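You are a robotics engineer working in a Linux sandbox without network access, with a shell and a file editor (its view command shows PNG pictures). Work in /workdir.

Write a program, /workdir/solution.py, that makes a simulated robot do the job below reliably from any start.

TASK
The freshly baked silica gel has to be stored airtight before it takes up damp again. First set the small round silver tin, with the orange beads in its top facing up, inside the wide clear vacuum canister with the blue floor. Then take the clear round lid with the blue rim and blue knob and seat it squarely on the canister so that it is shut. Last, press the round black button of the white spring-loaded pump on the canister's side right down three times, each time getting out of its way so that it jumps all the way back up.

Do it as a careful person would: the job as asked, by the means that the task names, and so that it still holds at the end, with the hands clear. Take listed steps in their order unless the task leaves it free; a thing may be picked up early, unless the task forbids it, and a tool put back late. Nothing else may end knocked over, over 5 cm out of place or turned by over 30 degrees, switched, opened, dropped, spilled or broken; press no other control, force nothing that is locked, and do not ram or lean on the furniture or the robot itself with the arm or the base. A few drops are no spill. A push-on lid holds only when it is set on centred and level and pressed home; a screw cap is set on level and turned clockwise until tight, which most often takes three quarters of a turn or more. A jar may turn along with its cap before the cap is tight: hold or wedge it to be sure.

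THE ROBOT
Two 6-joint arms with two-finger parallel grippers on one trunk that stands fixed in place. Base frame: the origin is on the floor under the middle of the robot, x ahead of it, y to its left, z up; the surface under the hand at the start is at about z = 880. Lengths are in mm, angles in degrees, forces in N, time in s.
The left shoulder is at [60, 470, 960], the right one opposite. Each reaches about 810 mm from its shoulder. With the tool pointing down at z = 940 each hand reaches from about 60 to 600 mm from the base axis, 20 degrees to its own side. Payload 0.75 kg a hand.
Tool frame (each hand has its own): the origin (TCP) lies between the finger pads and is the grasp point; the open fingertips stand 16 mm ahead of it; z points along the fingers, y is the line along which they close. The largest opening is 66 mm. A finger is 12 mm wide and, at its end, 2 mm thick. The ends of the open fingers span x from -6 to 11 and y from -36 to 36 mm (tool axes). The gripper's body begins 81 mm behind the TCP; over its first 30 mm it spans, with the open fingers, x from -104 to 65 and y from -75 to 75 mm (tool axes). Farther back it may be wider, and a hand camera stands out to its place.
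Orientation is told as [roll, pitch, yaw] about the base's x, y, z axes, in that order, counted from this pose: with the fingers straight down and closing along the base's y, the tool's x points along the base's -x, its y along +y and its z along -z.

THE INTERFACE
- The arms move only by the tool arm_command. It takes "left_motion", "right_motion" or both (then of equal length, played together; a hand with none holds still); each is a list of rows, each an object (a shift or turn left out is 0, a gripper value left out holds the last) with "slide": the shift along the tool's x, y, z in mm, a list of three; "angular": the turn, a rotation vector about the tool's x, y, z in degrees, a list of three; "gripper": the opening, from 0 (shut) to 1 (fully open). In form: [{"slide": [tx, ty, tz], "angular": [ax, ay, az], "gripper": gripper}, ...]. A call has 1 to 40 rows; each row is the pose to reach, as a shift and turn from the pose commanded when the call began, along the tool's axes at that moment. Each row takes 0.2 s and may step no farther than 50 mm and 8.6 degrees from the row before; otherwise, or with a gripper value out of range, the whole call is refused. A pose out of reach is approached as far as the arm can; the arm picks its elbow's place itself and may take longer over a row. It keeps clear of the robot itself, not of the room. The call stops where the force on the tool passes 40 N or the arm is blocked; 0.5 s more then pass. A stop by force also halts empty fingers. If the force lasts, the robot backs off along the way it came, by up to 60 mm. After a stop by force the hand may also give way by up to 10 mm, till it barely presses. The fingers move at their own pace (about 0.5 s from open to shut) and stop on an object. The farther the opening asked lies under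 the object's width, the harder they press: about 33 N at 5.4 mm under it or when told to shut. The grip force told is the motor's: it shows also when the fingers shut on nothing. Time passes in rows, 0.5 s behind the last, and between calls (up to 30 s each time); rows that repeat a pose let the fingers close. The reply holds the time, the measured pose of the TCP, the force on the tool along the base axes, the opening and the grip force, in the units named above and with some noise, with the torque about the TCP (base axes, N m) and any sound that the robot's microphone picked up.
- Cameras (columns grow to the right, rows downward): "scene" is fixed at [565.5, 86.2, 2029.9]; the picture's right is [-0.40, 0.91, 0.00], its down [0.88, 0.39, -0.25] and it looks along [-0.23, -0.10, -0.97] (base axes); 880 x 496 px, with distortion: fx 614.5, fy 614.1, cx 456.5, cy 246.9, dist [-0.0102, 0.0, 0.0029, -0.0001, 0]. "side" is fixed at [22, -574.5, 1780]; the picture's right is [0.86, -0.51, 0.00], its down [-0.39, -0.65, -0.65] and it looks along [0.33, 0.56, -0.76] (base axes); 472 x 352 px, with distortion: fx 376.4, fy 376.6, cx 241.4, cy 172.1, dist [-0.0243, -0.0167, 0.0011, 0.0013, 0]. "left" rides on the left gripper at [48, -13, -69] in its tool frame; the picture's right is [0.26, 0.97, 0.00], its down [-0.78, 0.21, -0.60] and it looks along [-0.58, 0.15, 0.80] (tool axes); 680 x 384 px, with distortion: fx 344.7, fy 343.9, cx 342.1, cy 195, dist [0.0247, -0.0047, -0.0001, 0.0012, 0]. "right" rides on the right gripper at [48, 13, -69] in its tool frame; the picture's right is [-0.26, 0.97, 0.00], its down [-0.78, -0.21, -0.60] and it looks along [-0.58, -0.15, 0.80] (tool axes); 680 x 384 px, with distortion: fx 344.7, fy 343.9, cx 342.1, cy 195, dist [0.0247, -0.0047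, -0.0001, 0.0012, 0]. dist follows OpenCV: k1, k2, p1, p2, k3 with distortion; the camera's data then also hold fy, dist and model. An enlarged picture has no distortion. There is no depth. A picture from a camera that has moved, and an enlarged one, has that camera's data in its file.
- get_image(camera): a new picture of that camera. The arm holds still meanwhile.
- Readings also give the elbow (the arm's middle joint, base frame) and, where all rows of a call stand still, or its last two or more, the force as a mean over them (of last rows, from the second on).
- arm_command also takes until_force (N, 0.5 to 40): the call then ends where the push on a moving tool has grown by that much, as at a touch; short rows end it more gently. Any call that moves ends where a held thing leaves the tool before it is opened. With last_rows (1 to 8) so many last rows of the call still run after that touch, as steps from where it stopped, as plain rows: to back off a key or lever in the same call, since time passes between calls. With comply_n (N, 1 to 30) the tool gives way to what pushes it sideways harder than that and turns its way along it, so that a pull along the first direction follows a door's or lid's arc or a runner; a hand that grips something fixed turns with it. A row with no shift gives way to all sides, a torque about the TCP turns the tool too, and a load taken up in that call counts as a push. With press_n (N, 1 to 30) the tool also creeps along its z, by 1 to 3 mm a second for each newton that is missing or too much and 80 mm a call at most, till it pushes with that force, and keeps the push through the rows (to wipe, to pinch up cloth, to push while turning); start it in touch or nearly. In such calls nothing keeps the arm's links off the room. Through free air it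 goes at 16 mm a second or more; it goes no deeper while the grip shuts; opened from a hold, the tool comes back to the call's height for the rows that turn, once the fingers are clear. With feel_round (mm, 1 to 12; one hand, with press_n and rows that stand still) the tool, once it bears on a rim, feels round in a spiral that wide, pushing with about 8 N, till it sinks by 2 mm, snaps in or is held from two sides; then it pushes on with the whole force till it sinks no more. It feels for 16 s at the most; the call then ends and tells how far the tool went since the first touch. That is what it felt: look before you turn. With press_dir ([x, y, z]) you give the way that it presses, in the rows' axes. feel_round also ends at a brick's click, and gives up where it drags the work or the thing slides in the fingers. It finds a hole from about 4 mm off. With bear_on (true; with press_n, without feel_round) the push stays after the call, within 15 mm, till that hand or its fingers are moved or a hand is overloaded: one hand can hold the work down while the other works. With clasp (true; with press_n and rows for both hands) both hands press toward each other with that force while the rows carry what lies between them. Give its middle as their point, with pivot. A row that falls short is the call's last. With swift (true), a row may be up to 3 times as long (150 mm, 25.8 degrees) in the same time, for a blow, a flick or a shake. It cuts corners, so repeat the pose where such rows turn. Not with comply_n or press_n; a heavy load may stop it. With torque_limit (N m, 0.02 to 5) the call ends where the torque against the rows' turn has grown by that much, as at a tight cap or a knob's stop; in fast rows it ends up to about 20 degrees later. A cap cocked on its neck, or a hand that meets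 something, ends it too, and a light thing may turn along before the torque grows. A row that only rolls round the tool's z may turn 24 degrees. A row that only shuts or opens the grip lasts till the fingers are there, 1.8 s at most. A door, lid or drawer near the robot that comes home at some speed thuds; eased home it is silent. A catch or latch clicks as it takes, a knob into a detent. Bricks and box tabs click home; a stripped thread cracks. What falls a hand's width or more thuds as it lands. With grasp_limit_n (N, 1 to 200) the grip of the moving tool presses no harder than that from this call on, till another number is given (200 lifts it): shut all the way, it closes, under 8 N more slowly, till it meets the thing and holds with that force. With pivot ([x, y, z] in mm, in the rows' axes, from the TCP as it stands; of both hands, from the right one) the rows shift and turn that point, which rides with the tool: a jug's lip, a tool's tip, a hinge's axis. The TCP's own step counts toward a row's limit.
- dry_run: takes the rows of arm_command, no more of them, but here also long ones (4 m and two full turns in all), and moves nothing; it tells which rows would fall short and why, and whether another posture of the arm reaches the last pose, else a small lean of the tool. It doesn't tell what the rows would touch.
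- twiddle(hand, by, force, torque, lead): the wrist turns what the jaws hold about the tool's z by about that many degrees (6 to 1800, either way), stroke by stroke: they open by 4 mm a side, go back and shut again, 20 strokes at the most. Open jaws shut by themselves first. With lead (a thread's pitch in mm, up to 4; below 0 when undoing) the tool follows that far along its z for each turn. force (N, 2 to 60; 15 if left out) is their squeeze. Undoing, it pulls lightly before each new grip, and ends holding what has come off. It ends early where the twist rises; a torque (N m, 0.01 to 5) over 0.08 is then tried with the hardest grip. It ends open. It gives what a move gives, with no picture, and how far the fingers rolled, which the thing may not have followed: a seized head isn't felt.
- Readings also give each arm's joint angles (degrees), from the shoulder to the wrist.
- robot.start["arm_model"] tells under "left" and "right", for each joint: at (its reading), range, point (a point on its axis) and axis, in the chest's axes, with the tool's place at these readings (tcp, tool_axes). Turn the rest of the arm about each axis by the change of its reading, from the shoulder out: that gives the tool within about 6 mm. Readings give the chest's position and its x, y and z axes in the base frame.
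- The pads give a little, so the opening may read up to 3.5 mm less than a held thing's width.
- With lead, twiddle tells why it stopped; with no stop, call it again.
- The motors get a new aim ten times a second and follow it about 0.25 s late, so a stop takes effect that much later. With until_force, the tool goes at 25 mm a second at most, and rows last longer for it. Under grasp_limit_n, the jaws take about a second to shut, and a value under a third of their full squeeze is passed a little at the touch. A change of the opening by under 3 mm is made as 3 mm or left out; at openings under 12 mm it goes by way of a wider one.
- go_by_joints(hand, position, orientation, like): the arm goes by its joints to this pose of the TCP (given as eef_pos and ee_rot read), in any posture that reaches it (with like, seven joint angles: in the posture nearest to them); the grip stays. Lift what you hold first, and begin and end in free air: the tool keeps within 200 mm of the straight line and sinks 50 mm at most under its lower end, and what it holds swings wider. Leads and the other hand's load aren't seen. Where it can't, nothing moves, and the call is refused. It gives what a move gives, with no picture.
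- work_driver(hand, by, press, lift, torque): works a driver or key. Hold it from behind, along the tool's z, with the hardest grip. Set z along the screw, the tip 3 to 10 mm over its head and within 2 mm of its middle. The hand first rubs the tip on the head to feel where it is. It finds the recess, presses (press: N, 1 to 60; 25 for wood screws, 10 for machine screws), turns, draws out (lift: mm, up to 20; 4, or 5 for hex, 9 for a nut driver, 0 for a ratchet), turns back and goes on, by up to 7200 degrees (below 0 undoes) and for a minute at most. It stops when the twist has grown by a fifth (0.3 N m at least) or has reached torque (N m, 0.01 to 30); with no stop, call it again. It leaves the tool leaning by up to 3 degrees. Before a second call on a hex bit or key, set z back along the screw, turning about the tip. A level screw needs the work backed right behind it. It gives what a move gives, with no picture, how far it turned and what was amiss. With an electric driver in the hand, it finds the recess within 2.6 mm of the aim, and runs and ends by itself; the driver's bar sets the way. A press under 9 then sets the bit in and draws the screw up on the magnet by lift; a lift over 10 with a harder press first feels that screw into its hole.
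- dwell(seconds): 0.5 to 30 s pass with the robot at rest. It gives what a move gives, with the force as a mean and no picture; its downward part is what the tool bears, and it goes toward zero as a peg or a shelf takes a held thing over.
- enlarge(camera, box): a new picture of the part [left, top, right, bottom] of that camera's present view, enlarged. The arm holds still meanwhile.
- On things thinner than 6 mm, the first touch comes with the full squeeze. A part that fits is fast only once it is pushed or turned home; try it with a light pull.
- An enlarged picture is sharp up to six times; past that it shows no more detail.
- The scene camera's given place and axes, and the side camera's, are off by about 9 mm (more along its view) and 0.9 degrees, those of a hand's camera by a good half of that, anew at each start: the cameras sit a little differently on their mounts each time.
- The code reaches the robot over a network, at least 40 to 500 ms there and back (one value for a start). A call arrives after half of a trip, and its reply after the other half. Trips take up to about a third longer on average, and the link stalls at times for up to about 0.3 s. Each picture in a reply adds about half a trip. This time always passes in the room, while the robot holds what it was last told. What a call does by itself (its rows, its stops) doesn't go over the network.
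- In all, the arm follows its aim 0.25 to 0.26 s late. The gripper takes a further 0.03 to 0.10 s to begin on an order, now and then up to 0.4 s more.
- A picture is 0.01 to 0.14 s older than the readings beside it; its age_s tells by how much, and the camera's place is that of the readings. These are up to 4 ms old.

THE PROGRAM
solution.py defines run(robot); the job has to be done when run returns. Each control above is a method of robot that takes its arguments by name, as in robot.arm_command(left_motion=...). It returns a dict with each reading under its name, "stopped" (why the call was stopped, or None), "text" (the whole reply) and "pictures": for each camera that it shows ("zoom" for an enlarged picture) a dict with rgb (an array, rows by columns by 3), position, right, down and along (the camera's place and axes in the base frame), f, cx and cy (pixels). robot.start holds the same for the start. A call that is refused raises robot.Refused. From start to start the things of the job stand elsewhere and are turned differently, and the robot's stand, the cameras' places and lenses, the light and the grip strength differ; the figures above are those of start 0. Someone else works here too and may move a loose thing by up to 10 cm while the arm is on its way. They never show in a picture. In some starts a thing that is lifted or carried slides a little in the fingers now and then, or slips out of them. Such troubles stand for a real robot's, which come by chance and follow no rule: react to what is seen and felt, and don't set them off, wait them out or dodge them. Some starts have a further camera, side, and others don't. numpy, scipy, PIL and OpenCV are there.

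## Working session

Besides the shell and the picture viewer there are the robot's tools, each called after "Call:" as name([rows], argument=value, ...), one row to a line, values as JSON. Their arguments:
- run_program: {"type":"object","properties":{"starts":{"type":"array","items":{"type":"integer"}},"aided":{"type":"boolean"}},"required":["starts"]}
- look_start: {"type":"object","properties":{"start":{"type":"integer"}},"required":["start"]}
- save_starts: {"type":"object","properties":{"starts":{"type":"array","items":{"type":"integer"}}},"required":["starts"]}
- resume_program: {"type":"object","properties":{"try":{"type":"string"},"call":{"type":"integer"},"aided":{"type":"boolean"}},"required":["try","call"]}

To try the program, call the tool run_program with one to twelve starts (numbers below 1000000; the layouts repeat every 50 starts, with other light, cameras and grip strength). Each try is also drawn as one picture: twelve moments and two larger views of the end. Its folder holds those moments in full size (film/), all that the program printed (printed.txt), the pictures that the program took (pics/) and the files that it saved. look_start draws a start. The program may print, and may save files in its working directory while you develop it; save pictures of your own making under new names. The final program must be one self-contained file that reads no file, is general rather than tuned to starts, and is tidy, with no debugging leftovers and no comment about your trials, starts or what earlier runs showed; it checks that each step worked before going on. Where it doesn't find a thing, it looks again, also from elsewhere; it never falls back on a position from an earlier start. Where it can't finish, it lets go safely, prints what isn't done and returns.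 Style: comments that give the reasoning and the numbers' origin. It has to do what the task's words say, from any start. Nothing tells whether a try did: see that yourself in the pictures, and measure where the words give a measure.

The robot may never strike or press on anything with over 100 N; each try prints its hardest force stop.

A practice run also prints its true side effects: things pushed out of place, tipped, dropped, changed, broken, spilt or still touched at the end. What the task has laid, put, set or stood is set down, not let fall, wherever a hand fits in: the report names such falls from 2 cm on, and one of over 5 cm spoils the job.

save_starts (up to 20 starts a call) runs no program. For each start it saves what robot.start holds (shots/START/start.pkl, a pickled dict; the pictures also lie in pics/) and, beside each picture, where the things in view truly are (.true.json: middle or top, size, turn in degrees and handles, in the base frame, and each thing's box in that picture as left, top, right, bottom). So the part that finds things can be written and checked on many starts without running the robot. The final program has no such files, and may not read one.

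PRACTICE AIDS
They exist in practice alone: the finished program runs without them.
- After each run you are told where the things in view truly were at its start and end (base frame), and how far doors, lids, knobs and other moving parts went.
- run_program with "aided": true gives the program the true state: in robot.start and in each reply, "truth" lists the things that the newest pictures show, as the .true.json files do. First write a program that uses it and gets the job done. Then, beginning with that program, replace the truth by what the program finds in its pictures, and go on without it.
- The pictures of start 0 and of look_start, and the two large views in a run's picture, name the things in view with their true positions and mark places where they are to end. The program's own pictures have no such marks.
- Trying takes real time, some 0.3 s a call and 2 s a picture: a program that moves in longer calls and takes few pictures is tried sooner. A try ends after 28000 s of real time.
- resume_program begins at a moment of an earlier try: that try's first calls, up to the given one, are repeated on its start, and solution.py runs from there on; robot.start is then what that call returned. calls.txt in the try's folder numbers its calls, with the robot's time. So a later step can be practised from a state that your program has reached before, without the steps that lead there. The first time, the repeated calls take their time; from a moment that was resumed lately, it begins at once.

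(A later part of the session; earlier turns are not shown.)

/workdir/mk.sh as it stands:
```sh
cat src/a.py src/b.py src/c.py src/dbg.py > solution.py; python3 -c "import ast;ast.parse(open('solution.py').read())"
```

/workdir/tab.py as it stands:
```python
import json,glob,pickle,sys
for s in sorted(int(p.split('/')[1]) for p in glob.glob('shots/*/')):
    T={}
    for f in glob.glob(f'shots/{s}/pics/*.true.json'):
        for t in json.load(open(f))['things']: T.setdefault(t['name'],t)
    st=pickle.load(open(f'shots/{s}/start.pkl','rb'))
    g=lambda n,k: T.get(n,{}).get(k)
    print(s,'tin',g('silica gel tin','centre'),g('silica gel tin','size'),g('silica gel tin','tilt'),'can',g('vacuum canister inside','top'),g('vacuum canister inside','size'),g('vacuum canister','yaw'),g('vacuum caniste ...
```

```bash
cd /workdir && sh mk.sh && ls runs | tail -3 && python3 tab.py | head -50
```

```text
013_start0
014_start0
015_start1
0 tin [356.0, -266.0, 891.0] [66.0, 66.0, 22.0] 0 can [490.0, 60.0, 886.0] [224.0, 224.0] 0.0 [252.0, 298.0, 85.0] lid [450.0, 350.0, 898.0] [252.0, 252.0, 37.0] pump [[440.0, -90.0, 1027.0]] [0.0, 45.0] ['scene', 'right', 'left', 'side'] [ 565.5   86.2 2029.9]
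1 tin [504.0, -288.0, 891.0] [66.0, 66.0, 22.0] 0 can [490.0, 10.0, 886.0] [224.0, 224.0] 0.0 [252.0, 298.0, 85.0] lid [450.0, 300.0, 898.0] [252.0, 252.0, 37.0] pump [[440.0, -140.0, 1027.0]] [0.0, 45.0] ['scene', 'right', 'left', 'side'] [ 587.1   78.5 2001.6]
2 tin [503.0, -224.0, 891.0] [66.0, 66.0, 22.0] 0 can [490.0, 10.0, 886.0] [224.0, 224.0] 0.0 [252.0, 298.0, 85.0] lid [450.0, 300.0, 898.0] [252.0, 252.0, 37.0] pump [[440.0, -140.0, 1027.0]] [0.0, 45.0] ['scene', 'right', 'left', 'side'] [ 478.3  128.3 1982.5]
3 tin [352.0, -226.0, 891.0] [66.0, 66.0, 22.0] 0 can [490.0, 60.0, 886.0] [224.0, 224.0] 0.0 [252.0, 298.0, 85.0] lid [450.0, 350.0, 898.0] [252.0, 252.0, 37.0] pump [[440.0, -90.0, 1027.0]] [0.0, 45.0] ['scene', 'right', 'left', 'side'] [ 770.8  209.5 2248.6]
4 tin [487.0, -231.0, 891.0] [66.0, 66.0, 22.0] 0 can [490.0, 60.0, 886.0] [224.0, 224.0] 0.0 [252.0, 298.0, 85.0] lid [450.0, 350.0, 898.0] [252.0, 252.0, 37.0] pump [[440.0, -90.0, 1027.0]] [0.0, 45.0] ['scene', 'right', 'left', 'side'] [ 514.1  100.5 2049.9]
5 tin [406.0, -249.0, 891.0] [66.0, 66.0, 22.0] 0 can [490.0, 10.0, 886.0] [224.0, 224.0] 0.0 [252.0, 298.0, 85.0] lid [450.0, 300.0, 898.0] [252.0, 252.0, 37.0] pump [[440.0, -140.0, 1027.0]] [0.0, 45.0] ['scene', 'right', 'left', 'side'] [ 568.9  301.8 1937. ]
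6 tin [418.0, -260.0, 891.0] [66.0, 66.0, 22.0] 0 can [490.0, 10.0, 886.0] [224.0, 224.0] 0.0 [252.0, 298.0, 85.0] lid [450.0, 300.0, 898.0] [252.0, 252.0, 37.0] pump [[440.0, -140.0, 1027.0]] [0.0, 45.0] ['scene', 'right', 'left', 'side'] [ 568.   206.2 1960.3]
7 tin [398.0, -283.0, 891.0] [66.0, 66.0, 22.0] 0 can [490.0, 10.0, 886.0] [224.0, 224.0] 0.0 [252.0, 298.0, 85.0] lid [450.0, 300.0, 898.0] [252.0, 252.0, 37.0] pump [[440.0, -140.0, 1027.0]] [0.0, 45.0] ['scene', 'right', 'left', 'side'] [ 512.9 -182.2 1937.2]
8 tin [499.0, -295.0, 891.0] [66.0, 66.0, 22.0] 0 can [405.0, -16.0, 886.0] [224.0, 224.0] -1.0 [252.0, 298.0, 85.0] lid [450.0, 250.0, 898.0] [252.0, 252.0, 37.0] pump [[353.0, -165.0, 1027.0]] [0.0, 45.0] ['scene', 'right', 'left', 'side'] [ 394.3  431.6 1959.4]
9 tin [407.0, -271.0, 891.0] [66.0, 66.0, 22.0] 0 can [490.0, 10.0, 886.0] [224.0, 224.0] 0.0 [252.0, 298.0, 85.0] lid [450.0, 300.0, 898.0] [252.0, 252.0, 37.0] pump [[440.0, -140.0, 1027.0]] [0.0, 45.0] ['scene', 'right', 'left', 'side'] [ 495.7   92.9 1986.4]
10 tin [455.0, -349.0, 891.0] [66.0, 66.0, 22.0] 0 can [487.0, -34.0, 886.0] [224.0, 224.0] -4.0 [252.0, 298.0, 85.0] lid [500.0, 300.0, 898.0] [252.0, 252.0, 37.0] pump [[427.0, -180.0, 1027.0]] [0.0, 45.0] ['scene', 'right', 'left', 'side'] [ 729.4   90.  1971.8]
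11 tin [510.0, -334.0, 891.0] [66.0, 66.0, 22.0] 0 can [490.0, 10.0, 886.0] [224.0, 224.0] 0.0 [252.0, 298.0, 85.0] lid [450.0, 300.0, 898.0] [252.0, 252.0, 37.0] pump [[440.0, -140.0, 1027.0]] [0.0, 45.0] ['scene', 'right', 'left', 'side'] [ 254.4  124.3 2024.2]
12 tin [490.0, -237.0, 891.0] [66.0, 66.0, 22.0] 0 can [540.0, 10.0, 886.0] [224.0, 224.0] 0.0 [252.0, 298.0, 85.0] lid [500.0, 300.0, 898.0] [252.0, 252.0, 37.0] pump [[490.0, -140.0, 1027.0]] [0.0, 45.0] ['scene', 'right', 'left', 'side'] [ 680.2 -109.7 1920.6]
13 tin [370.0, -297.0, 891.0] [66.0, 66.0, 22.0] 0 can [490.0, 10.0, 886.0] [224.0, 224.0] 0.0 [252.0, 298.0, 85.0] lid [450.0, 300.0, 898.0] [252.0, 252.0, 37.0] pump [[440.0, -140.0, 1027.0]] [0.0, 45.0] ['scene', 'right', 'left', 'side'] [ 646.9  157.8 1952.1]
14 tin [430.0, -318.0, 891.0] [66.0, 66.0, 22.0] 0 can [540.0, 10.0, 886.0] [224.0, 224.0] 0.0 [252.0, 298.0, 85.0] lid [500.0, 300.0, 898.0] [252.0, 252.0, 37.0] pump [[490.0, -140.0, 1027.0]] [0.0, 45.0] ['scene', 'right', 'left', 'side'] [ 287.1   79.  1993.8]
15 tin [469.0, -274.0, 891.0] [66.0, 66.0, 22.0] 0 can [490.0, 10.0, 886.0] [224.0, 224.0] 0.0 [252.0, 298.0, 85.0] lid [450.0, 300.0, 898.0] [252.0, 252.0, 37.0] pump [[440.0, -140.0, 1027.0]] [0.0, 45.0] ['scene', 'right', 'left', 'side'] [ 697.8  149.9 1949.5]
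16 tin [396.0, -314.0, 891.0] [66.0, 66.0, 22.0] 0 can [490.0, -40.0, 886.0] [224.0, 224.0] 0.0 [252.0, 298.0, 85.0] lid [450.0, 250.0, 898.0] [252.0, 252.0, 37.0] pump [[440.0, -190.0, 1027.0]] [0.0, 45.0] ['scene', 'right', 'left', 'side'] [ 376.8  210.2 1997.6]
17 tin [387.0, -315.0, 891.0] [66.0, 66.0, 22.0] 0 can [490.0, 10.0, 886.0] [224.0, 224.0] 0.0 [252.0, 298.0, 85.0] lid [450.0, 300.0, 898.0] [252.0, 252.0, 37.0] pump [[440.0, -140.0, 1027.0]] [0.0, 45.0] ['scene', 'right', 'left', 'side'] [ 251.1 -177.6 2309.7]
18 tin [367.0, -170.0, 891.0] [66.0, 66.0, 22.0] 0 can [490.0, 60.0, 886.0] [224.0, 224.0] 0.0 [252.0, 298.0, 85.0] lid [450.0, 350.0, 898.0] [252.0, 252.0, 37.0] pump [[440.0, -90.0, 1027.0]] [0.0, 45.0] ['scene', 'right', 'left', 'side'] [ 644.3  306.7 2255.9]
19 tin [398.0, -225.0, 891.0] [66.0, 66.0, 22.0] 0 can [490.0, 10.0, 886.0] [224.0, 224.0] 0.0 [252.0, 298.0, 85.0] lid [450.0, 300.0, 898.0] [252.0, 252.0, 37.0] pump [[440.0, -140.0, 1027.0]] [0.0, 45.0] ['scene', 'right', 'left', 'side'] [ 510.7  364.6 1920.5]
20 tin [520.0, -177.0, 891.0] [66.0, 66.0, 22.0] 0 can [490.0, 60.0, 886.0] [224.0, 224.0] 0.0 [252.0, 298.0, 85.0] lid [450.0, 350.0, 898.0] [252.0, 252.0, 37.0] pump [[440.0, -90.0, 1027.0]] [0.0, 45.0] ['scene', 'right', 'left', 'side'] [ 467.   173.6 1973.5]
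21 tin [425.0, -185.0, 891.0] [66.0, 66.0, 22.0] 0 can [490.0, 60.0, 886.0] [224.0, 224.0] 0.0 [252.0, 298.0, 85.0] lid [450.0, 350.0, 898.0] [252.0, 252.0, 37.0] pump [[440.0, -90.0, 1027.0]] [0.0, 45.0] ['scene', 'right', 'left', 'side'] [ 464.9   93.5 2053.1]
22 tin [395.0, -123.0, 891.0] [66.0, 66.0, 22.0] 0 can [490.0, 110.0, 886.0] [224.0, 224.0] 0.0 [252.0, 298.0, 85.0] lid [450.0, 400.0, 898.0] [252.0, 252.0, 37.0] pump [[440.0, -40.0, 1027.0]] [0.0, 45.0] ['scene', 'right', 'left', 'side'] [ 584.4   37.1 2060.1]
23 tin [488.0, -356.0, 891.0] [66.0, 66.0, 22.0] 0 can [490.0, 10.0, 886.0] [224.0, 224.0] 0.0 [252.0, 298.0, 85.0] lid [450.0, 300.0, 898.0] [252.0, 252.0, 37.0] pump [[440.0, -140.0, 1027.0]] [0.0, 45.0] ['scene', 'right', 'left', 'side'] [ 638.6  -12.  2004.9]
24 tin [447.0, -229.0, 891.0] [66.0, 66.0, 22.0] 0 can [490.0, 60.0, 886.0] [224.0, 224.0] 0.0 [252.0, 298.0, 85.0] lid [450.0, 350.0, 898.0] [252.0, 252.0, 37.0] pump [[440.0, -90.0, 1027.0]] [0.0, 45.0] ['scene', 'right', 'left', 'side'] [ 508.6    4.4 1968.8]
25 tin [438.0, -249.0, 891.0] [66.0, 66.0, 22.0] 0 can [540.0, 10.0, 886.0] [224.0, 224.0] 0.0 [252.0, 298.0, 85.0] lid [500.0, 300.0, 898.0] [252.0, 252.0, 37.0] pump [[490.0, -140.0, 1027.0]] [0.0, 45.0] ['scene', 'right', 'left', 'side'] [ 701.  -132.1 1908.9]
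26 tin [552.0, -279.0, 891.0] [66.0, 66.0, 22.0] 0 can [540.0, -40.0, 886.0] [224.0, 224.0] 0.0 [252.0, 298.0, 85.0] lid [500.0, 250.0, 898.0] [252.0, 252.0, 37.0] pump [[490.0, -190.0, 1027.0]] [0.0, 45.0] ['scene', 'right', 'left', 'side'] [ 646.1  226.6 1974.7]
27 tin [388.0, -302.0, 891.0] [66.0, 66.0, 22.0] 0 can [490.0, 10.0, 886.0] [224.0, 224.0] 0.0 [252.0, 298.0, 85.0] lid [450.0, 300.0, 898.0] [252.0, 252.0, 37.0] pump [[440.0, -140.0, 1027.0]] [0.0, 45.0] ['scene', 'right', 'left', 'side'] [ 639.5  -97.  1932.9]
28 tin [502.0, -318.0, 891.0] [66.0, 66.0, 22.0] 0 can [540.0, 60.0, 886.0] [224.0, 224.0] 0.0 [252.0, 298.0, 85.0] lid [500.0, 350.0, 898.0] [252.0, 252.0, 37.0] pump [[490.0, -90.0, 1027.0]] [0.0, 45.0] ['scene', 'right', 'left', 'side'] [ 598.4  -12.7 2049.5]
29 tin [364.0, -295.0, 891.0] [66.0, 66.0, 22.0] 0 can [490.0, 10.0, 886.0] [224.0, 224.0] 0.0 [252.0, 298.0, 85.0] lid [450.0, 300.0, 898.0] [252.0, 252.0, 37.0] pump [[440.0, -140.0, 1027.0]] [0.0, 45.0] ['scene', 'right', 'left', 'side'] [ 266.9 -197.3 1951. ]
30 tin [446.0, -282.0, 891.0] [66.0, 66.0, 22.0] 0 can [590.0, 10.0, 886.0] [224.0, 224.0] 0.0 [252.0, 298.0, 85.0] lid [550.0, 300.0, 898.0] [252.0, 252.0, 37.0] pump [[540.0, -140.0, 1027.0]] [0.0, 45.0] ['scene', 'right', 'left', 'side'] [ 726.9  147.7 1989.2]
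31 tin [522.0, -276.0, 891.0] [66.0, 66.0, 22.0] 0 can [540.0, -40.0, 886.0] [224.0, 224.0] 0.0 [252.0, 298.0, 85.0] lid [500.0, 250.0, 898.0] [252.0, 252.0, 37.0] pump [[490.0, -190.0, 1027.0]] [0.0, 45.0] ['scene', 'right', 'left', 'side'] [ 793.2   28.2 1936.3]
32 tin [469.0, -254.0, 891.0] [66.0, 66.0, 22.0] 0 can [420.0, 50.0, 886.0] [224.0, 224.0] -10.0 [252.0, 298.0, 85.0] lid [450.0, 350.0, 898.0] [252.0, 252.0, 37.0] pump [[346.0, -90.0, 1027.0]] [0.0, 45.0] ['scene', 'right', 'left', 'side'] [ 622.2 -191.  1991. ]
33 tin [480.0, -245.0, 891.0] [66.0, 66.0, 22.0] 0 can [490.0, 10.0, 886.0] [224.0, 224.0] 0.0 [252.0, 298.0, 85.0] lid [450.0, 300.0, 898.0] [252.0, 252.0, 37.0] pump [[440.0, -140.0, 1027.0]] [0.0, 45.0] ['scene', 'right', 'left', 'side'] [ 564.1  298.2 1920.9]
34 tin [372.0, -220.0, 891.0] [66.0, 66.0, 22.0] 0 can [490.0, 60.0, 886.0] [224.0, 224.0] 0.0 [252.0, 298.0, 85.0] lid [450.0, 350.0, 898.0] [252.0, 252.0, 37.0] pump [[440.0, -90.0, 1027.0]] [0.0, 45.0] ['scene', 'right', 'left', 'side'] [ 791.6  347.1 2219.2]
35 tin [429.0, -291.0, 891.0] [66.0, 66.0, 22.0] 0 can [540.0, -40.0, 886.0] [224.0, 224.0] 0.0 [252.0, 298.0, 85.0] lid [500.0, 250.0, 898.0] [252.0, 252.0, 37.0] pump [[490.0, -190.0, 1027.0]] [0.0, 45.0] ['scene', 'right', 'left', 'side'] [ 320.   186.1 1985.6]
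36 tin [476.0, -370.0, 891.0] [66.0, 66.0, 22.0] 0 can [540.0, 10.0, 886.0] [224.0, 224.0] 0.0 [252.0, 298.0, 85.0] lid [500.0, 300.0, 898.0] [252.0, 252.0, 37.0] pump [[490.0, -140.0, 1027.0]] [0.0, 45.0] ['scene', 'right', 'left', 'side'] [ 324.8  113.5 2027. ]
37 tin [418.0, -184.0, 891.0] [66.0, 66.0, 22.0] 0 can [490.0, 60.0, 886.0] [224.0, 224.0] 0.0 [252.0, 298.0, 85.0] lid [450.0, 350.0, 898.0] [252.0, 252.0, 37.0] pump [[440.0, -90.0, 1027.0]] [0.0, 45.0] ['scene', 'right', 'left', 'side'] [ 634.4  -28.3 2028.2]
38 tin [438.0, -344.0, 891.0] [66.0, 66.0, 22.0] 0 can [472.0, -61.0, 886.0] [224.0, 224.0] -7.0 [252.0, 298.0, 85.0] lid [500.0, 300.0, 898.0] [252.0, 252.0, 37.0] pump [[404.0, -204.0, 1027.0]] [0.0, 45.0] ['scene', 'right', 'left', 'side'] [ 626.3   45.1 1997.9]
39 tin [514.0, -298.0, 891.0] [66.0, 66.0, 22.0] 0 can [490.0, 10.0, 886.0] [224.0, 224.0] 0.0 [252.0, 298.0, 85.0] lid [450.0, 300.0, 898.0] [252.0, 252.0, 37.0] pump [[440.0, -140.0, 1027.0]] [0.0, 45.0] ['scene', 'right', 'left', 'side'] [ 567.9 -237.5 1947.8]
```

Call:
run_program(starts=[22,2,5,8,19,30], aided=true)

```text
start 22: the program ran to its end; ended at 163 s after 123 calls; force stops 0; side effects: none; picture: runs/016_start22/film.png
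truly, at the start (base frame, mm): silica gel tin middle [395.0, -123.0, 891.0], turned 6.0 degrees; vacuum canister inside top [490.0, 110.0, 886.0], turned 0.0 degrees; canister lid middle [450.0, 400.0, 898.0], turned 90.0 degrees; vacuum canister middle [490.0, 87.0, 922.0], turned 0.0 degrees; vacuum pump middle [440.0, -40.0, 1014.0], slid to -0.0 (shut 0.0, open 45.0); glue dauber middle [610.0, -430.0, 928.0], turned -90.0 degrees; filament spool middle [710.0, -449.0, 1169.0], turned -180.0 degrees; glue tin middle [610.0, -520.0, 885.0], turned 90.0 degrees; microfibre cloth middle [502.0, -723.0, 883.0], its own corners [[432.0, -624.0, 883.0], [404.0, -788.0, 883.0], [568.0, -819.0, 883.0], [597.0, -654.0, 883.0]], 100% lying open; air valve middle [545.0, -40.0, 922.0], slid to -0.0 (shut 0.0, open 2.0); spiral vase middle [620.0, -300.0, 940.0], turned -43.0 degrees; belt pulley middle [610.0, 300.0, 889.0], turned -79.0 degrees
truly, at the end (base frame, mm): silica gel tin middle [498.0, 141.0, 897.0], turned 2.0 degrees; vacuum canister inside top [492.0, 111.0, 886.0], turned 0.0 degrees; canister lid middle [492.0, 111.0, 985.0], turned 60.0 degrees; vacuum canister middle [492.0, 88.0, 922.0], turned 0.0 degrees; vacuum pump middle [443.0, -39.0, 1014.0], slid to -0.0 (shut 0.0, open 45.0); glue dauber middle [610.0, -430.0, 928.0], turned -90.0 degrees; filament spool middle [710.0, -449.0, 1169.0], turned -180.0 degrees; microfibre cloth middle [502.0, -723.0, 883.0], its own corners [[432.0, -624.0, 883.0], [404.0, -788.0, 883.0], [568.0, -819.0, 883.0], [597.0, -654.0, 883.0]], 100% lying open; star knob middle [620.0, 491.0, 897.0], turned 36.0 degrees; glue tin middle [610.0, -520.0, 885.0], turned 90.0 degrees; star knob middle [619.0, 427.0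, 897.0], turned 31.0 degrees; star knob middle [618.0, 552.0, 897.0], turned 68.0 degrees
truly, parts that move: vacuum pump slides from 0 (shut) to 45 (open) mm: -0 at the start, -0 to 45 on the way, -0 at the end; air valve slides from 0 (shut) to 2 (open) mm: -0 at the start, -0 to -0 on the way, -0 at the end; assembly bench drawer three slides from 0 (shut) to 380 (open) mm: 0 at the start, 0 to 0 on the way, 0 at the end; assembly bench drawer two slides from 0 (shut) to 380 (open) mm: 0 at the start, 0 to 0 on the way, 0 at the end; printer twenty-one power switch turns from -9 (shut) to 9 (open) degrees: 9 at the start, 9 to 9 on the way, 9 at the end

start 2: the program ran to its end; ended at 152 s after 120 calls; force stops 0; side effects: none; picture: runs/016_start2/film.png
truly, at the start (base frame, mm): silica gel tin middle [503.0, -224.0, 891.0], turned -75.0 degrees; vacuum canister inside top [490.0, 10.0, 886.0], turned 0.0 degrees; canister lid middle [450.0, 300.0, 898.0], turned 90.0 degrees; vacuum canister middle [490.0, -13.0, 922.0], turned 0.0 degrees; vacuum pump middle [440.0, -140.0, 1014.0], slid to -0.0 (shut 0.0, open 45.0); air valve middle [545.0, -140.0, 922.0], slid to -0.0 (shut 0.0, open 2.0); star knob middle [618.0, 452.0, 897.0], turned 68.0 degrees; star knob middle [620.0, 391.0, 897.0], turned 36.0 degrees; plate sponge middle [605.0, 620.0, 894.0]; star knob middle [619.0, 327.0, 897.0], turned 31.0 degrees
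truly, at the end (base frame, mm): silica gel tin middle [510.0, 42.0, 897.0], turned -55.0 degrees; vacuum canister inside top [491.0, 11.0, 886.0], turned 0.0 degrees; canister lid middle [491.0, 11.0, 985.0], turned 64.0 degrees; vacuum canister middle [491.0, -12.0, 922.0], turned 0.0 degrees; vacuum pump middle [442.0, -140.0, 1014.0], slid to -0.0 (shut 0.0, open 45.0); glue dauber middle [610.0, -530.0, 928.0], turned -90.0 degrees; spiral vase middle [620.0, -400.0, 940.0], turned -43.0 degrees; filament spool middle [710.0, -549.0, 1169.0], turned -180.0 degrees; star knob middle [618.0, 452.0, 897.0], turned 68.0 degrees
truly, parts that move: vacuum pump slides from 0 (shut) to 45 (open) mm: -0 at the start, -0 to 45 on the way, -0 at the end; air valve slides from 0 (shut) to 2 (open) mm: -0 at the start, -0 to -0 on the way, -0 at the end; assembly bench drawer three slides from 0 (shut) to 380 (open) mm: 0 at the start, 0 to 0 on the way, 0 at the end; printer twenty-one power switch turns from -9 (shut) to 9 (open) degrees: 9 at the start, 9 to 9 on the way, 9 at the end

start 5: the program ran to its end; ended at 206 s after 154 calls; force stops 0; side effects: none; picture: runs/016_start5/film.png
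truly, at the start (base frame, mm): silica gel tin middle [406.0, -249.0, 891.0], turned -149.0 degrees; vacuum canister inside top [490.0, 10.0, 886.0], turned 0.0 degrees; canister lid middle [450.0, 300.0, 898.0], turned 90.0 degrees; vacuum canister middle [490.0, -13.0, 922.0], turned 0.0 degrees; vacuum pump middle [440.0, -140.0, 1014.0], slid to -0.0 (shut 0.0, open 45.0); air valve middle [545.0, -140.0, 922.0], slid to -0.0 (shut 0.0, open 2.0); star knob middle [618.0, 452.0, 897.0], turned 68.0 degrees; star knob middle [620.0, 391.0, 897.0], turned 36.0 degrees; plate sponge middle [605.0, 620.0, 894.0]; star knob middle [619.0, 327.0, 897.0], turned 31.0 degrees
truly, at the end (base frame, mm): silica gel tin middle [502.0, 50.0, 897.0], turned -138.0 degrees; vacuum canister inside top [491.0, 10.0, 886.0], turned 0.0 degrees; canister lid middle [491.0, 10.0, 984.0], turned 75.0 degrees; vacuum canister middle [491.0, -13.0, 922.0], turned 0.0 degrees; vacuum pump middle [441.0, -140.0, 1014.0], slid to -0.0 (shut 0.0, open 45.0); glue dauber middle [610.0, -530.0, 928.0], turned -90.0 degrees; spiral vase middle [620.0, -400.0, 940.0], turned -43.0 degrees; filament spool middle [710.0, -549.0, 1169.0], turned -180.0 degrees; star knob middle [618.0, 452.0, 897.0], turned 68.0 degrees; glue tin middle [610.0, -620.0, 885.0], turned 90.0 degrees; plate sponge middle [605.0, 620.0, 894.0]; star knob middle [620.0, 391.0, 897.0], turned 36.0 degrees
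truly, parts that move: vacuum pump slides from 0 (shut) to 45 (open) mm: -0 at the start, -0 to 45 on the way, -0 at the end; air valve slides from 0 (shut) to 2 (open) mm: -0 at the start, -0 to -0 on the way, -0 at the end; assembly bench drawer three slides from 0 (shut) to 380 (open) mm: 0 at the start, 0 to 0 on the way, 0 at the end; printer twenty-one power switch turns from -9 (shut) to 9 (open) degrees: 9 at the start, 9 to 9 on the way, 9 at the end
the lid isn't seen over the canister; looking again
the lid isn't seen over the canister; looking again
the lid isn't seen over the canister; looking again
what the left hand held has slipped out; looking again

start 8: the program ran to its end; ended at 225 s after 158 calls; force stops 1, the hardest at 40 N; side effects: none; picture: runs/016_start8/film.png
truly, at the start (base frame, mm): silica gel tin middle [499.0, -295.0, 891.0], turned -97.0 degrees; vacuum canister inside top [405.0, -16.0, 886.0], turned -1.0 degrees; canister lid middle [450.0, 250.0, 898.0], turned 90.0 degrees; vacuum canister middle [405.0, -39.0, 922.0], turned -1.0 degrees; vacuum pump middle [353.0, -165.0, 1014.0], slid to -0.0 (shut 0.0, open 45.0); air valve middle [458.0, -167.0, 922.0], slid to -0.0 (shut 0.0, open 2.0); plate sponge middle [605.0, 570.0, 894.0]; star knob middle [618.0, 402.0, 897.0], turned 68.0 degrees; printed gear middle [623.0, -208.0, 893.0], turned 162.0 degrees; star knob middle [620.0, 341.0, 897.0], turned 36.0 degrees; printed gear middle [623.0, -270.0, 893.0], turned 75.0 degrees
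truly, at the end (base frame, mm): silica gel tin middle [457.0, -4.0, 897.0], turned -59.0 degrees; vacuum canister inside top [406.0, -34.0, 886.0], turned 2.0 degrees; canister lid middle [277.0, 483.0, 1133.0], turned 117.0 degrees; vacuum canister middle [407.0, -57.0, 922.0], turned 2.0 degrees; vacuum pump middle [361.0, -185.0, 1014.0], slid to -0.0 (shut 0.0, open 45.0); spiral vase middle [620.0, -450.0, 940.0], turned -43.0 degrees; glue dauber middle [610.0, -580.0, 928.0], turned -90.0 degrees; plate sponge middle [605.0, 570.0, 894.0]; air valve middle [466.0, -182.0, 922.0], slid to -0.0 (shut 0.0, open 2.0); star knob middle [618.0, 402.0, 897.0], turned 68.0 degrees
truly, parts that move: vacuum pump slides from 0 (shut) to 45 (open) mm: -0 at the start, -0 to -0 on the way, -0 at the end; air valve slides from 0 (shut) to 2 (open) mm: -0 at the start, -0 to -0 on the way, -0 at the end; assembly bench drawer three slides from 0 (shut) to 380 (open) mm: 0 at the start, 0 to 0 on the way, 0 at the end; assembly bench drawer two slides from 0 (shut) to 380 (open) mm: 0 at the start, 0 to 0 on the way, 0 at the end; printer twenty-one power switch turns from -9 (shut) to 9 (open) degrees: 9 at the start, 9 to 9 on the way, 9 at the end
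the tin isn't where it was; looking again
what the right hand held has slipped out; looking again
something is in the way under the left hand; looking again
something is in the way under the left hand; looking again
the lid isn't seen over the canister; looking again
the lid isn't seen over the canister; looking again
the lid isn't seen over the canister; looking again
the lid isn't seen over the canister; looking again
the lid isn't seen over the canister; looking again
Not done: the lid is not on

start 19: the program ran to its end; ended at 154 s after 111 calls; force stops 0; side effects: none; picture: runs/016_start19/film.png
truly, at the start (base frame, mm): silica gel tin middle [398.0, -225.0, 891.0], turned 56.0 degrees; vacuum canister inside top [490.0, 10.0, 886.0], turned 0.0 degrees; canister lid middle [450.0, 300.0, 898.0], turned 90.0 degrees; vacuum canister middle [490.0, -13.0, 922.0], turned 0.0 degrees; vacuum pump middle [440.0, -140.0, 1014.0], slid to -0.0 (shut 0.0, open 45.0); air valve middle [545.0, -140.0, 922.0], slid to -0.0 (shut 0.0, open 2.0); star knob middle [618.0, 452.0, 897.0], turned 68.0 degrees; star knob middle [620.0, 391.0, 897.0], turned 36.0 degrees; plate sponge middle [605.0, 620.0, 894.0]; star knob middle [619.0, 327.0, 897.0], turned 31.0 degrees
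truly, at the end (base frame, mm): silica gel tin middle [357.0, -152.0, 891.0], turned 57.0 degrees; vacuum canister inside top [490.0, 10.0, 886.0], turned 0.0 degrees; canister lid middle [450.0, 300.0, 898.0], turned 90.0 degrees; vacuum canister middle [490.0, -13.0, 922.0], turned 0.0 degrees; vacuum pump middle [440.0, -140.0, 1014.0], slid to -0.0 (shut 0.0, open 45.0); glue dauber middle [610.0, -530.0, 928.0], turned -90.0 degrees; star knob middle [618.0, 452.0, 897.0], turned 68.0 degrees; spiral vase middle [620.0, -400.0, 940.0], turned -43.0 degrees; star knob middle [620.0, 391.0, 897.0], turned 36.0 degrees; plate sponge middle [605.0, 620.0, 894.0]; filament spool middle [710.0, -549.0, 1169.0], turned -180.0 degrees; star knob middle [619.0, 327.0, 897.0], turned 31.0 degrees
truly, parts that move: vacuum pump slides from 0 (shut) to 45 (open) mm: -0 at the start, -0 to -0 on the way, -0 at the end; air valve slides from 0 (shut) to 2 (open) mm: -0 at the start, -0 to -0 on the way, -0 at the end; assembly bench drawer three slides from 0 (shut) to 380 (open) mm: 0 at the start, 0 to 0 on the way, 0 at the end
the tin isn't where it was; looking again
the tin isn't where it was; looking again
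the tin isn't where it was; looking again
the tin isn't where it was; looking again
the tin isn't where it was; looking again
the tin isn't where it was; looking again
the tin isn't where it was; looking again
Not done: the tin is not in the canister

start 30: the program ran to its end; ended at 169 s after 141 calls; force stops 1, the hardest at 40 N; side effects: none; picture: runs/016_start30/film.png
truly, at the start (base frame, mm): silica gel tin middle [446.0, -282.0, 891.0], turned 93.0 degrees; vacuum canister inside top [590.0, 10.0, 886.0], turned 0.0 degrees; canister lid middle [550.0, 300.0, 898.0], turned 90.0 degrees; vacuum canister middle [590.0, -13.0, 922.0], turned 0.0 degrees; vacuum pump middle [540.0, -140.0, 1014.0], slid to -0.0 (shut 0.0, open 45.0)
truly, at the end (base frame, mm): silica gel tin middle [649.0, 30.0, 897.0], turned 109.0 degrees; vacuum canister inside top [592.0, 10.0, 886.0], turned 0.0 degrees; canister lid middle [592.0, 10.0, 985.0], turned 67.0 degrees; vacuum canister middle [592.0, -13.0, 922.0], turned 0.0 degrees; vacuum pump middle [543.0, -140.0, 1014.0], slid to -0.0 (shut 0.0, open 45.0)
truly, parts that move: vacuum pump slides from 0 (shut) to 45 (open) mm: -0 at the start, -0 to 45 on the way, -0 at the end; air valve slides from 0 (shut) to 2 (open) mm: -0 at the start, -0 to -0 on the way, -0 at the end; assembly bench drawer three slides from 0 (shut) to 380 (open) mm: 0 at the start, 0 to 0 on the way, 0 at the end; assembly bench drawer two slides from 0 (shut) to 380 (open) mm: 0 at the start, 0 to 0 on the way, 0 at the end; printer twenty-one power switch turns from -9 (shut) to 9 (open) degrees: 9 at the start, 9 to 9 on the way, 9 at the end
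what the left hand held has slipped out; looking again
```

```bash
cd /workdir && cat runs/016_start8/log.txt | cut -c1-190 | head -150
```

```text
===== store_tin
  r [ 280 -480 1160] err [-0.7 -1.9 -0.9] [ 0.7  0.2 -0.3] sag [0 0 0] F [10  1 12] w 66.0  
valve [ 469. -163.  880.] 0.6953925
  fit1 pump S [414.   -9.  892.3] [ 0.02 -0.32 -0.27] [1.   0.96] true [405.0, -16.0, 886.0]
  fit2 can S [414.4  -6.4 896.8] [ 0.15 -0.26 -0.51] [0.81 1.   1.  ] true [405.0, -16.0, 886.0]
tin [ 512. -304.  880.] 1.0
tin [ 512. -304.  880.] 1.0
  r [ 311 -141 1125] err [ 1.9  3.3 -2.7] [-1.  -0.3  0.2] sag [1 2 1] F [-10 -15 -12] w 66.0  
right mount [-0.8  5.7  2.7  0.3 -0.1  0.2] 0.94
  fit3 can H [424.1   0.  889.8] [ 1.9 -3.5 -3.2] [0.62 1.   0.88] true [405.0, -16.0, 886.0]
bare 0 67
offset [ 9.7  6.4 -7. ]
swing 0.0 20.0
  r [ 436 -330 1085] err [-2.4 -2.   1.9] [0.6 0.7 0.2] sag [-1 -1  4] F [14  5  6] w 66.0  
  r [ 436 -330 1008] err [ 0.2 -0.5 -1.2] [-0.2  0.3 -0. ] sag [1 1 2] F [ 2 -1  8] w 66.0  
  fit4 tin H [ 507.  -289.6  893.2] [ 0.3 -4.7 -0. ] [1.] true [499.0, -295.0, 891.0] 0
  r [ 443 -312  966] err [-0.2  0.   0. ] [ 0.1 -0.  -0.2] sag [1 1 3] F [2 1 6] w 66.0  
  fit5 tin H [ 506.6 -291.   892.7] [ 0.4 -4.7  0. ] [0.01] true [505.0, -365.0, 891.0] 0
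TROUBLE the tin isn't where it was
  r [ 443 -312 1085] err [ 0.   1.5 -0.1] [ 0.  -0.2  0.2] sag [1 1 3] F [  0   1 -11] w 66.0  
  r [ 280 -480 1160] err [ 1.  -2.   0.9] [ 0.5 -0.4  0. ] sag [1 0 3] F [ -4   2 -10] w 66.0  
valve [ 469. -163.  880.] 0.69441396
  fit6 pump S [413.9  -8.9 892.3] [ 0.01 -0.32 -0.25] [1.   0.92] true [405.0, -16.0, 886.0]
  fit7 can S [414.4  -6.4 896.7] [ 0.15 -0.25 -0.52] [0.8  1.   0.96] true [405.0, -16.0, 886.0]
tin [ 516. -376.  880.] 1.0
tin [ 516. -376.  880.] 1.0
  r [ 311 -141 1125] err [ 0.7  3.4 -1.5] [-1.1 -0.1 -0. ] sag [0 2 2] F [-11 -16 -13] w 66.0  
  fit8 can H [417.9  -4.1 883.5] [-0.6 -3.4 -1.1] [0.04 0.97 0.88] true [405.0, -16.0, 886.0]
bare 0 66
offset [  3.5   2.3 -13.3]
swing 0.0 20.0
  r [ 430 -393 1085] err [-1.7 -2.   0.2] [0.9 0.4 0.3] sag [-1 -2  4] F [13  3  6] w 66.0  
  r [ 430 -393 1008] err [-0.2 -0.   0.6] [ 0.   0.  -0.3] sag [1 0 3] F [ 1 -1  8] w 66.0  
  fit9 tin H [ 514.1 -362.8  893.8] [-0.2 -5.5 -0. ] [0.93] true [505.0, -365.0, 891.0] 0
  r [ 446 -375  965] err [-0.   0.4 -0.2] [-0.4  0.4  0.1] sag [1 0 3] F [ 2 -1  8] w 66.0  
  fit10 tin H [ 508.8 -356.3  894.5] [ 0.3 -5.4  0. ] [0.93] true [505.0, -365.0, 891.0] 0
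  r [ 448 -368  942] err [-0.2 -0.1 -0. ] [ 0.1 -0.3  0.1] sag [1 0 3] F [3 1 8] w 66.0  
  fit11 tin H [ 505.8 -355.2  895. ] [ 0.9 -5.   0.1] [0.74] true [505.0, -365.0, 891.0] 0
  r [ 450 -367  918] err [0.9 0.4 0.7] [-0.  -0.1  0. ] sag [2 0 3] F [2 2 8] w 66.0  
  fit12 tin H [ 503.4 -355.4  895. ] [ 1.  -4.7  0.1] [0.74] true [505.0, -365.0, 891.0] 0
  r [ 470 -362  920] err [-0.7 -0.6 -1.1] [ 0.3  0.2 -0.1] sag [1 0 2] F [-14  -3  -2] w 66.0  
  fit13 tin H [ 503.7 -356.6  893.3] [ 0.7 -4.7  0. ] [0.76] true [505.0, -365.0, 891.0] 0
  r [ 495 -358  920] err [-0.2  0.6 -0.9] [ 0.2  0.3 -0.1] sag [1 0 3] F [-13  -5  -1] w 66.0  
  fit14 tin H [ 504.3 -356.1  891.9] [ 1.3 -4.6  0.1] [0.5] true [505.0, -365.0, 891.0] 0
  r [ 495 -358  920] err [ 0.6 -0.3 -0.6] [-0.1  0.2 -0.4] sag [1 0 4] F [-6 -1  4] w 64.3  
way in 35 -10 [24 24  6] 28.06
  r [ 495 -359 1085] err [  1.1  -1.  -31.1] [-0.2 -0.1  0.2] sag [1 0 4] F [-3 -1 -3] w 0.0 stopped in row 8 (right hand): the held thing left the tool; the commanded pose is now the measur
TROUBLE what the right hand held has slipped out
  r [ 495 -359 1085] err [  1.1  -1.  -31.1] [-0.2 -0.1  0.2] sag [1 0 4] F [ 0  0 -1] w 66.0  
  r [ 496 -360 1085] err [ 2.6 -1.8  1.3] [-0.6 -0.5 -0.2] sag [1 0 4] F [  1  -2 -11] w 66.0  
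  r [ 280 -480 1160] err [-2.   1.2  3.8] [ 0.2 -0.8  0.2] sag [-1  1  3] F [  0   2 -10] w 66.0  
valve [ 469. -163.  880.] 0.69325745
  fit15 pump S [413.9  -8.9 892.3] [ 0.02 -0.31 -0.25] [1.   0.92] true [405.0, -16.0, 886.0]
  fit16 can S [414.4  -6.4 896.7] [ 0.15 -0.23 -0.53] [0.79 1.   0.96] true [405.0, -16.0, 886.0]
tin [ 516. -376.  880.] 1.0
tin [ 516. -376.  880.] 1.0
  r [ 311 -141 1125] err [ 1.2  2.7 -5.8] [-1.1 -0.  -0. ] sag [ 1  0 -1] F [ -9 -15 -13] w 66.0  
  fit17 can H [423.9  -0.8 889.4] [ 1.8 -3.5 -3.3] [0.65 0.97 0.88] true [405.0, -16.0, 886.0]
bare 0 66
offset [ 9.5  5.6 -7.3]
swing 0.0 20.0
  r [ 436 -390 1085] err [-0.8 -1.8  4.5] [0.8 0.6 0.3] sag [ 0 -3  5] F [13  4  7] w 66.0  
  r [ 436 -390 1008] err [ 0.  -0.9 -0.6] [-0.   0.1 -0.3] sag [ 0 -1  1] F [2 0 8] w 66.0  
  fit18 tin H [ 514.3 -364.4  893.8] [-0.5 -5.6  0. ] [0.94] true [506.0, -367.0, 891.0] 0
  r [ 447 -377  965] err [ 0.3 -0.1 -0.3] [ 0.  -0.1  0.1] sag [0 0 1] F [2 0 8] w 66.0  
  fit19 tin H [ 509.5 -358.9  894.7] [ 0.1 -5.2  0. ] [0.86] true [506.0, -367.0, 891.0] 0
  r [ 449 -371  942] err [0.1 0.4 0.3] [-0.3 -0.3 -0.2] sag [0 0 1] F [2 0 7] w 66.0  
  fit20 tin H [ 506.8 -357.2  894.7] [ 0.7 -4.9  0.1] [0.76] true [506.0, -367.0, 891.0] 0
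  r [ 451 -369  918] err [-0.1 -0.3 -0.6] [ 0.2  0.3 -0.1] sag [0 0 1] F [2 3 7] w 66.0  
  fit21 tin H [ 504.5 -358.5  895.1] [ 0.8 -4.8  0.1] [0.69] true [506.0, -367.0, 891.0] 0
  r [ 471 -366  920] err [ 0.1 -0.4 -0.1] [0.3 0.1 0. ] sag [0 0 2] F [-14  -2  -2] w 66.0  
  fit22 tin H [ 504.7 -359.   893.4] [ 0.6 -4.7  0.1] [0.75] true [506.0, -367.0, 891.0] 0
  r [ 496 -361  920] err [-0.2 -0.5 -0.7] [ 0.  0. -0.] sag [0 1 2] F [-14  -4  -2] w 66.0  
  fit23 tin H [ 506.5 -359.4  891.9] [ 1.1 -4.5  0.1] [0.51] true [507.0, -367.0, 891.0] 0
  r [ 496 -361  920] err [-0.1  0.1 -0.8] [-0.1  0.2  0.3] sag [0 1 3] F [-13  -2   0] w 64.3  
way in 35 -10 [24 24  6] 25.64
  r [ 496 -361 1085] err [ 0.6  1.  -0.4] [-0.2  0.   0. ] sag [0 1 3] F [  0   0 -11] w 64.3  
  r [ 441   18 1085] err [ 0.4  2.6 -9.4] [-1.5 -0.4  0.2] sag [0 0 3] F [-18 -26 -14] w 64.3  
  fit24 tin H [ 450.4   26.5 1046. ] [-0.1 -0.3 30. ] [0.38] true [452.0, 12.0, 1048.0] 5
bare 0 66
  r [ 441   18 1029] err [-1.1 -1.9 -0.3] [-0.3  0.3 -0.1] sag [-1 -3 12] F [17 24  6] w 64.3  
bare 0 66
  r [441  18 994] err [ 0.8 -1.1  1.2] [ 0.2 -0.1  0. ] sag [ 0 -1 13] F [3 4 6] w 63.9  
bare 1 66
  r [441  18 969] err [ 0.  -0.2  0. ] [ 0.2 -0.1 -0.1] sag [-1  0 11] F [3 4 6] w 63.9  
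bare 1 66
  r [441  18 944] err [-0.1 -0.9  0. ] [ 0.2 -0.1 -0.1] sag [-1  0 11] F [4 4 6] w 63.9  
  r [441  18 910] err [ 1.2  2.  13.4] [ 0.9 -0.7  0.2] sag [ 0  1 11] F [ 2  2 14] w 63.9  
  r [442  20 924] err [-0.3 -0.5  0.2] [-0.2  0.1 -0.1] sag [ 0  1 11] F [-3 -4  4] w 63.9  
  r [442  20 924] err [-0.4 -0.7 -0.9] [-0.4  0.   0.2] sag [ 0  1 11] F [-3 -3  4] w 66.0  
  r [441  18 944] err [-0.4  1.   0.3] [-0.1 -0.1  0.3] sag [ 0  1 11] F [ 0  1 -9] w 66.0  
  r [441  18 969] err [ 0.4  0.6 -0.5] [-0.1  0.  -0.1] sag [ 0  0 11] F [-2 -1 -9] w 66.0  
  r [441  18 994] err [0.4 0.  0.4] [-0.1  0.  -0.2] sag [ 0  0 11] F [ -2  -2 -10] w 66.0  
  r [ 441   18 1029] err [-0.1  0.4  0.3] [ 0.2  0.  -0.1] sag [-1  0 11] F [ -3  -2 -10] w 66.0  
  r [ 441   18 1085] err [ 1.1  1.3 -1.1] [ 0.   0.  -0.1] sag [-1 -1 11] F [-18 -24 -13] w 66.0  
  r [ 280 -480 1160] err [-3.3 -2.2 11.8] [ 1.7 -0.4  0.2] sag [-2 -2 12] F [  2   2 -10] w 66.0  
valve [ 469. -163.  880.] 0.6941003
  fit25 pump S [413.9  -9.  892.2] [ 0.02 -0.31 -0.25] [1.   0.92] true [405.0, -16.0, 886.0]
  fit26 can S [414.4  -6.4 896.7] [ 0.2  -0.26 -0.5 ] [0.8  1.   0.96] true [405.0, -16.0, 886.0]
tin [464.   8. 880.] 1.0
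===== seat_lid
valve [ 469. -163.  880.] 0.6939875
  fit27 pump S [413.8  -9.  892.1] [ 0.02 -0.32 -0.23] [1.   0.92] true [405.0, -16.0, 886.0]
  fit28 can S [414.4  -6.4 896.7] [ 0.2  -0.24 -0.53] [0.79 1.   0.96] true [405.0, -16.0, 886.0]
lid [460. 256. 880.] 1.0
  fit29 lid S [459.2 260.3 900.9] [ 0.48 -0.05  0.  ] [1. 1.] true [450.0, 250.0, 898.0] 0
off seat [ 40.2 280.1   0. ] 4.25
lid tilt 33
  l [ 371  307 1085] err [ 0.5 -0.3 -3.9] [0.6 0.8 0.4] sag [0 0 0] F [ 1 -1  7] w 66.0  
  l [ 371  307 1034] err [-0.5  1.2 -1.4] [ 0.2  0.1 -0.1] sag [-1  0  4] F [ 2 -3  7] w 66.0  
left mount [11.2  0.1 -6.8  0.1  0.2  0.1] 0.88
  fit30 lid H [449.6 255.  878.1] [-1.5  1.8  0. ] [0.6  0.86] true [450.0, 250.0, 898.0] 0
  l [411 279 968] err [-1.4  1.5 -0.4] [-0.1 -0.1 -0.2] sag [ 0 -1  5] F [2 0 7] w 66.0  
  fit31 lid H [448.4 250.9 878.3] [-2.3  2.2  0. ] [0.5  0.89] true [450.0, 250.0, 898.0] 0
  l [427 266 938] err [-0.2 -0.1 -0.3] [ 0.1 -0.1  0. ] sag [ 1 -2  6] F [-10   6   1] w 66.0  
  fit32 lid H [447.7 250.8 878.5] [-2.3  2.4  0. ] [0.39 0.86] true [450.0, 250.0, 898.0] 0
  l [448 253 913] err [ 0.2 -0.6 -1.3] [ 0.  -0.3  0. ] sag [ 2 -2  6] F [-11   6   1] w 66.0  
  fit33 lid H [449.1 250.2 878.3] [-2.1  2.1  0. ] [0.17 0.75] true [450.0, 250.0, 898.0] 0
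  l [448 253 913] err [ 0.8 -1.3 -0.7] [-0.  -0.4  0. ] sag [ 1 -2  7] F [-12   7   0] w 38.8  
  l [ 448  252 1085] err [ 1.3 -1.5 -2.8] [ 0.2  0.9 -0.1] sag [ 1 -2  7] F [  1   1 -12] w 38.8  
  l [ 388    4 1078] err [ 1.1 -1.2 -5.4] [ 0.8 -0.5  0.1] sag [ 0  0 10] F [-11  19 -11] w 38.8  
bare 0 66
  fit34 lid S [ 403.6   18.7 1069.7] [ -1.3   1.5 -25.4] [0.38] true [389.0, -1.0, 1059.0] 4
over seat [-10.5  25.4  88. ] [ -9.6 -15.5   0. ] offset [-13.1 -16.2 -31. ]
  l [ 393  -14 1030] err [-0.8  1.3 -3. ] [ 0.4  0.  -0. ] sag [-1  1 15] F [-2  5  0] w 38.8  
bare 0 66
  fit35 lid S [ 407.2    5.  1029.3] [ -0.5   2.5 -25.5] [0.44] true [394.0, -17.0, 1012.0] 3
over seat [-6.9 11.7 47.6] [ -6.3 -10.1   0. ] offset [-13.  -18.4 -36.6]
  l [ 400  -24 1004] err [-0.4  0.8  0.4] [-0.1 -0.1  0.1] sag [ 0  0 18] F [-11  18  -6] w 38.8  
bare 0 66
  fit36 lid S [ 411.7   -4.  1008. ] [ -1.9  -0.2 -25.5] [0.5] true [400.0, -28.0, 990.0] 3
over seat [-2.4  2.7 26.3] [-2.  -9.3  0. ] offset [-10.9 -20.3 -37.5]
  l [402 -26 993] err [-0.8 -0.4  7.7] [-1.3  0.   0.3] sag [ 0 -1 18] F [ 2 -3  9] w 38.8  
bare 0 66
  fit37 lid S [ 412.    -5.6 1004.9] [ -3.    0.3 -25.2] [0.57] true [401.0, -31.0, 987.0] 2
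over seat [-2.1  1.1 23.2] [-1.7 -9.6  0. ] offset [ -9.6 -22.5 -38. ]
  l [403 -28 964] err [ 2.8 -3.2 32.1] [-2.9 -2.3  0.1] sag [ 1 -1 10] F [ 2 -4 28] w 38.8  
TROUBLE something is in the way under the left hand
  l [ 406  -31 1085] err [ 2.8 -2.3 -7.1] [ 1.3  0.1 -0.6] sag [ 1 -1 10] F [-14  22 -14] w 38.8  
  l [ 280  480 1160] err [-2.6  0.8 16.6] [-2.3 -0.4 -0. ] sag [-2  2 18] F [ -7  -2 -13] w 38.8  
valve [ 469. -163.  880.] 0.69306225
  fit38 pump S [413.9  -9.2 892.1] [ 0.02 -0.33 -0.26] [1.   0.96] true [405.0, -16.0, 886.0]
  fit39 can S [414.5  -6.6 896.6] [ 0.22 -0.25 -0.55] [0.77 1.   0.96] true [405.0, -16.0, 886.0]
  l [ 388   -8 1085] err [  1.9   0.1 -14.8] [1.9 0.4 0.2] sag [1 1 1] F [-12  19 -10] w 38.8  
  l [ 388   -8 1062] err [ 0.4 -1.  -3.2] [ 0.4 -0.2 -0.1] sag [-1  1 16] F [ 13 -22   4] w 38.8  
bare 0 66
  fit40 lid S [ 398.2   18.  1065.6] [  0.4   1.6 -25.6] [0.37] true [389.0, -13.0, 1044.0] 6
over seat [-16.   24.9  84. ] [-15.6 -14.    0. ] offset [ -8.  -28.2 -40.2]
  l [ 399  -26 1020] err [-0.9  2.3  1.7] [-0.1  0.2  0.1] sag [-1  2 19] F [-2  4  2] w 38.8  
bare 0 66
```

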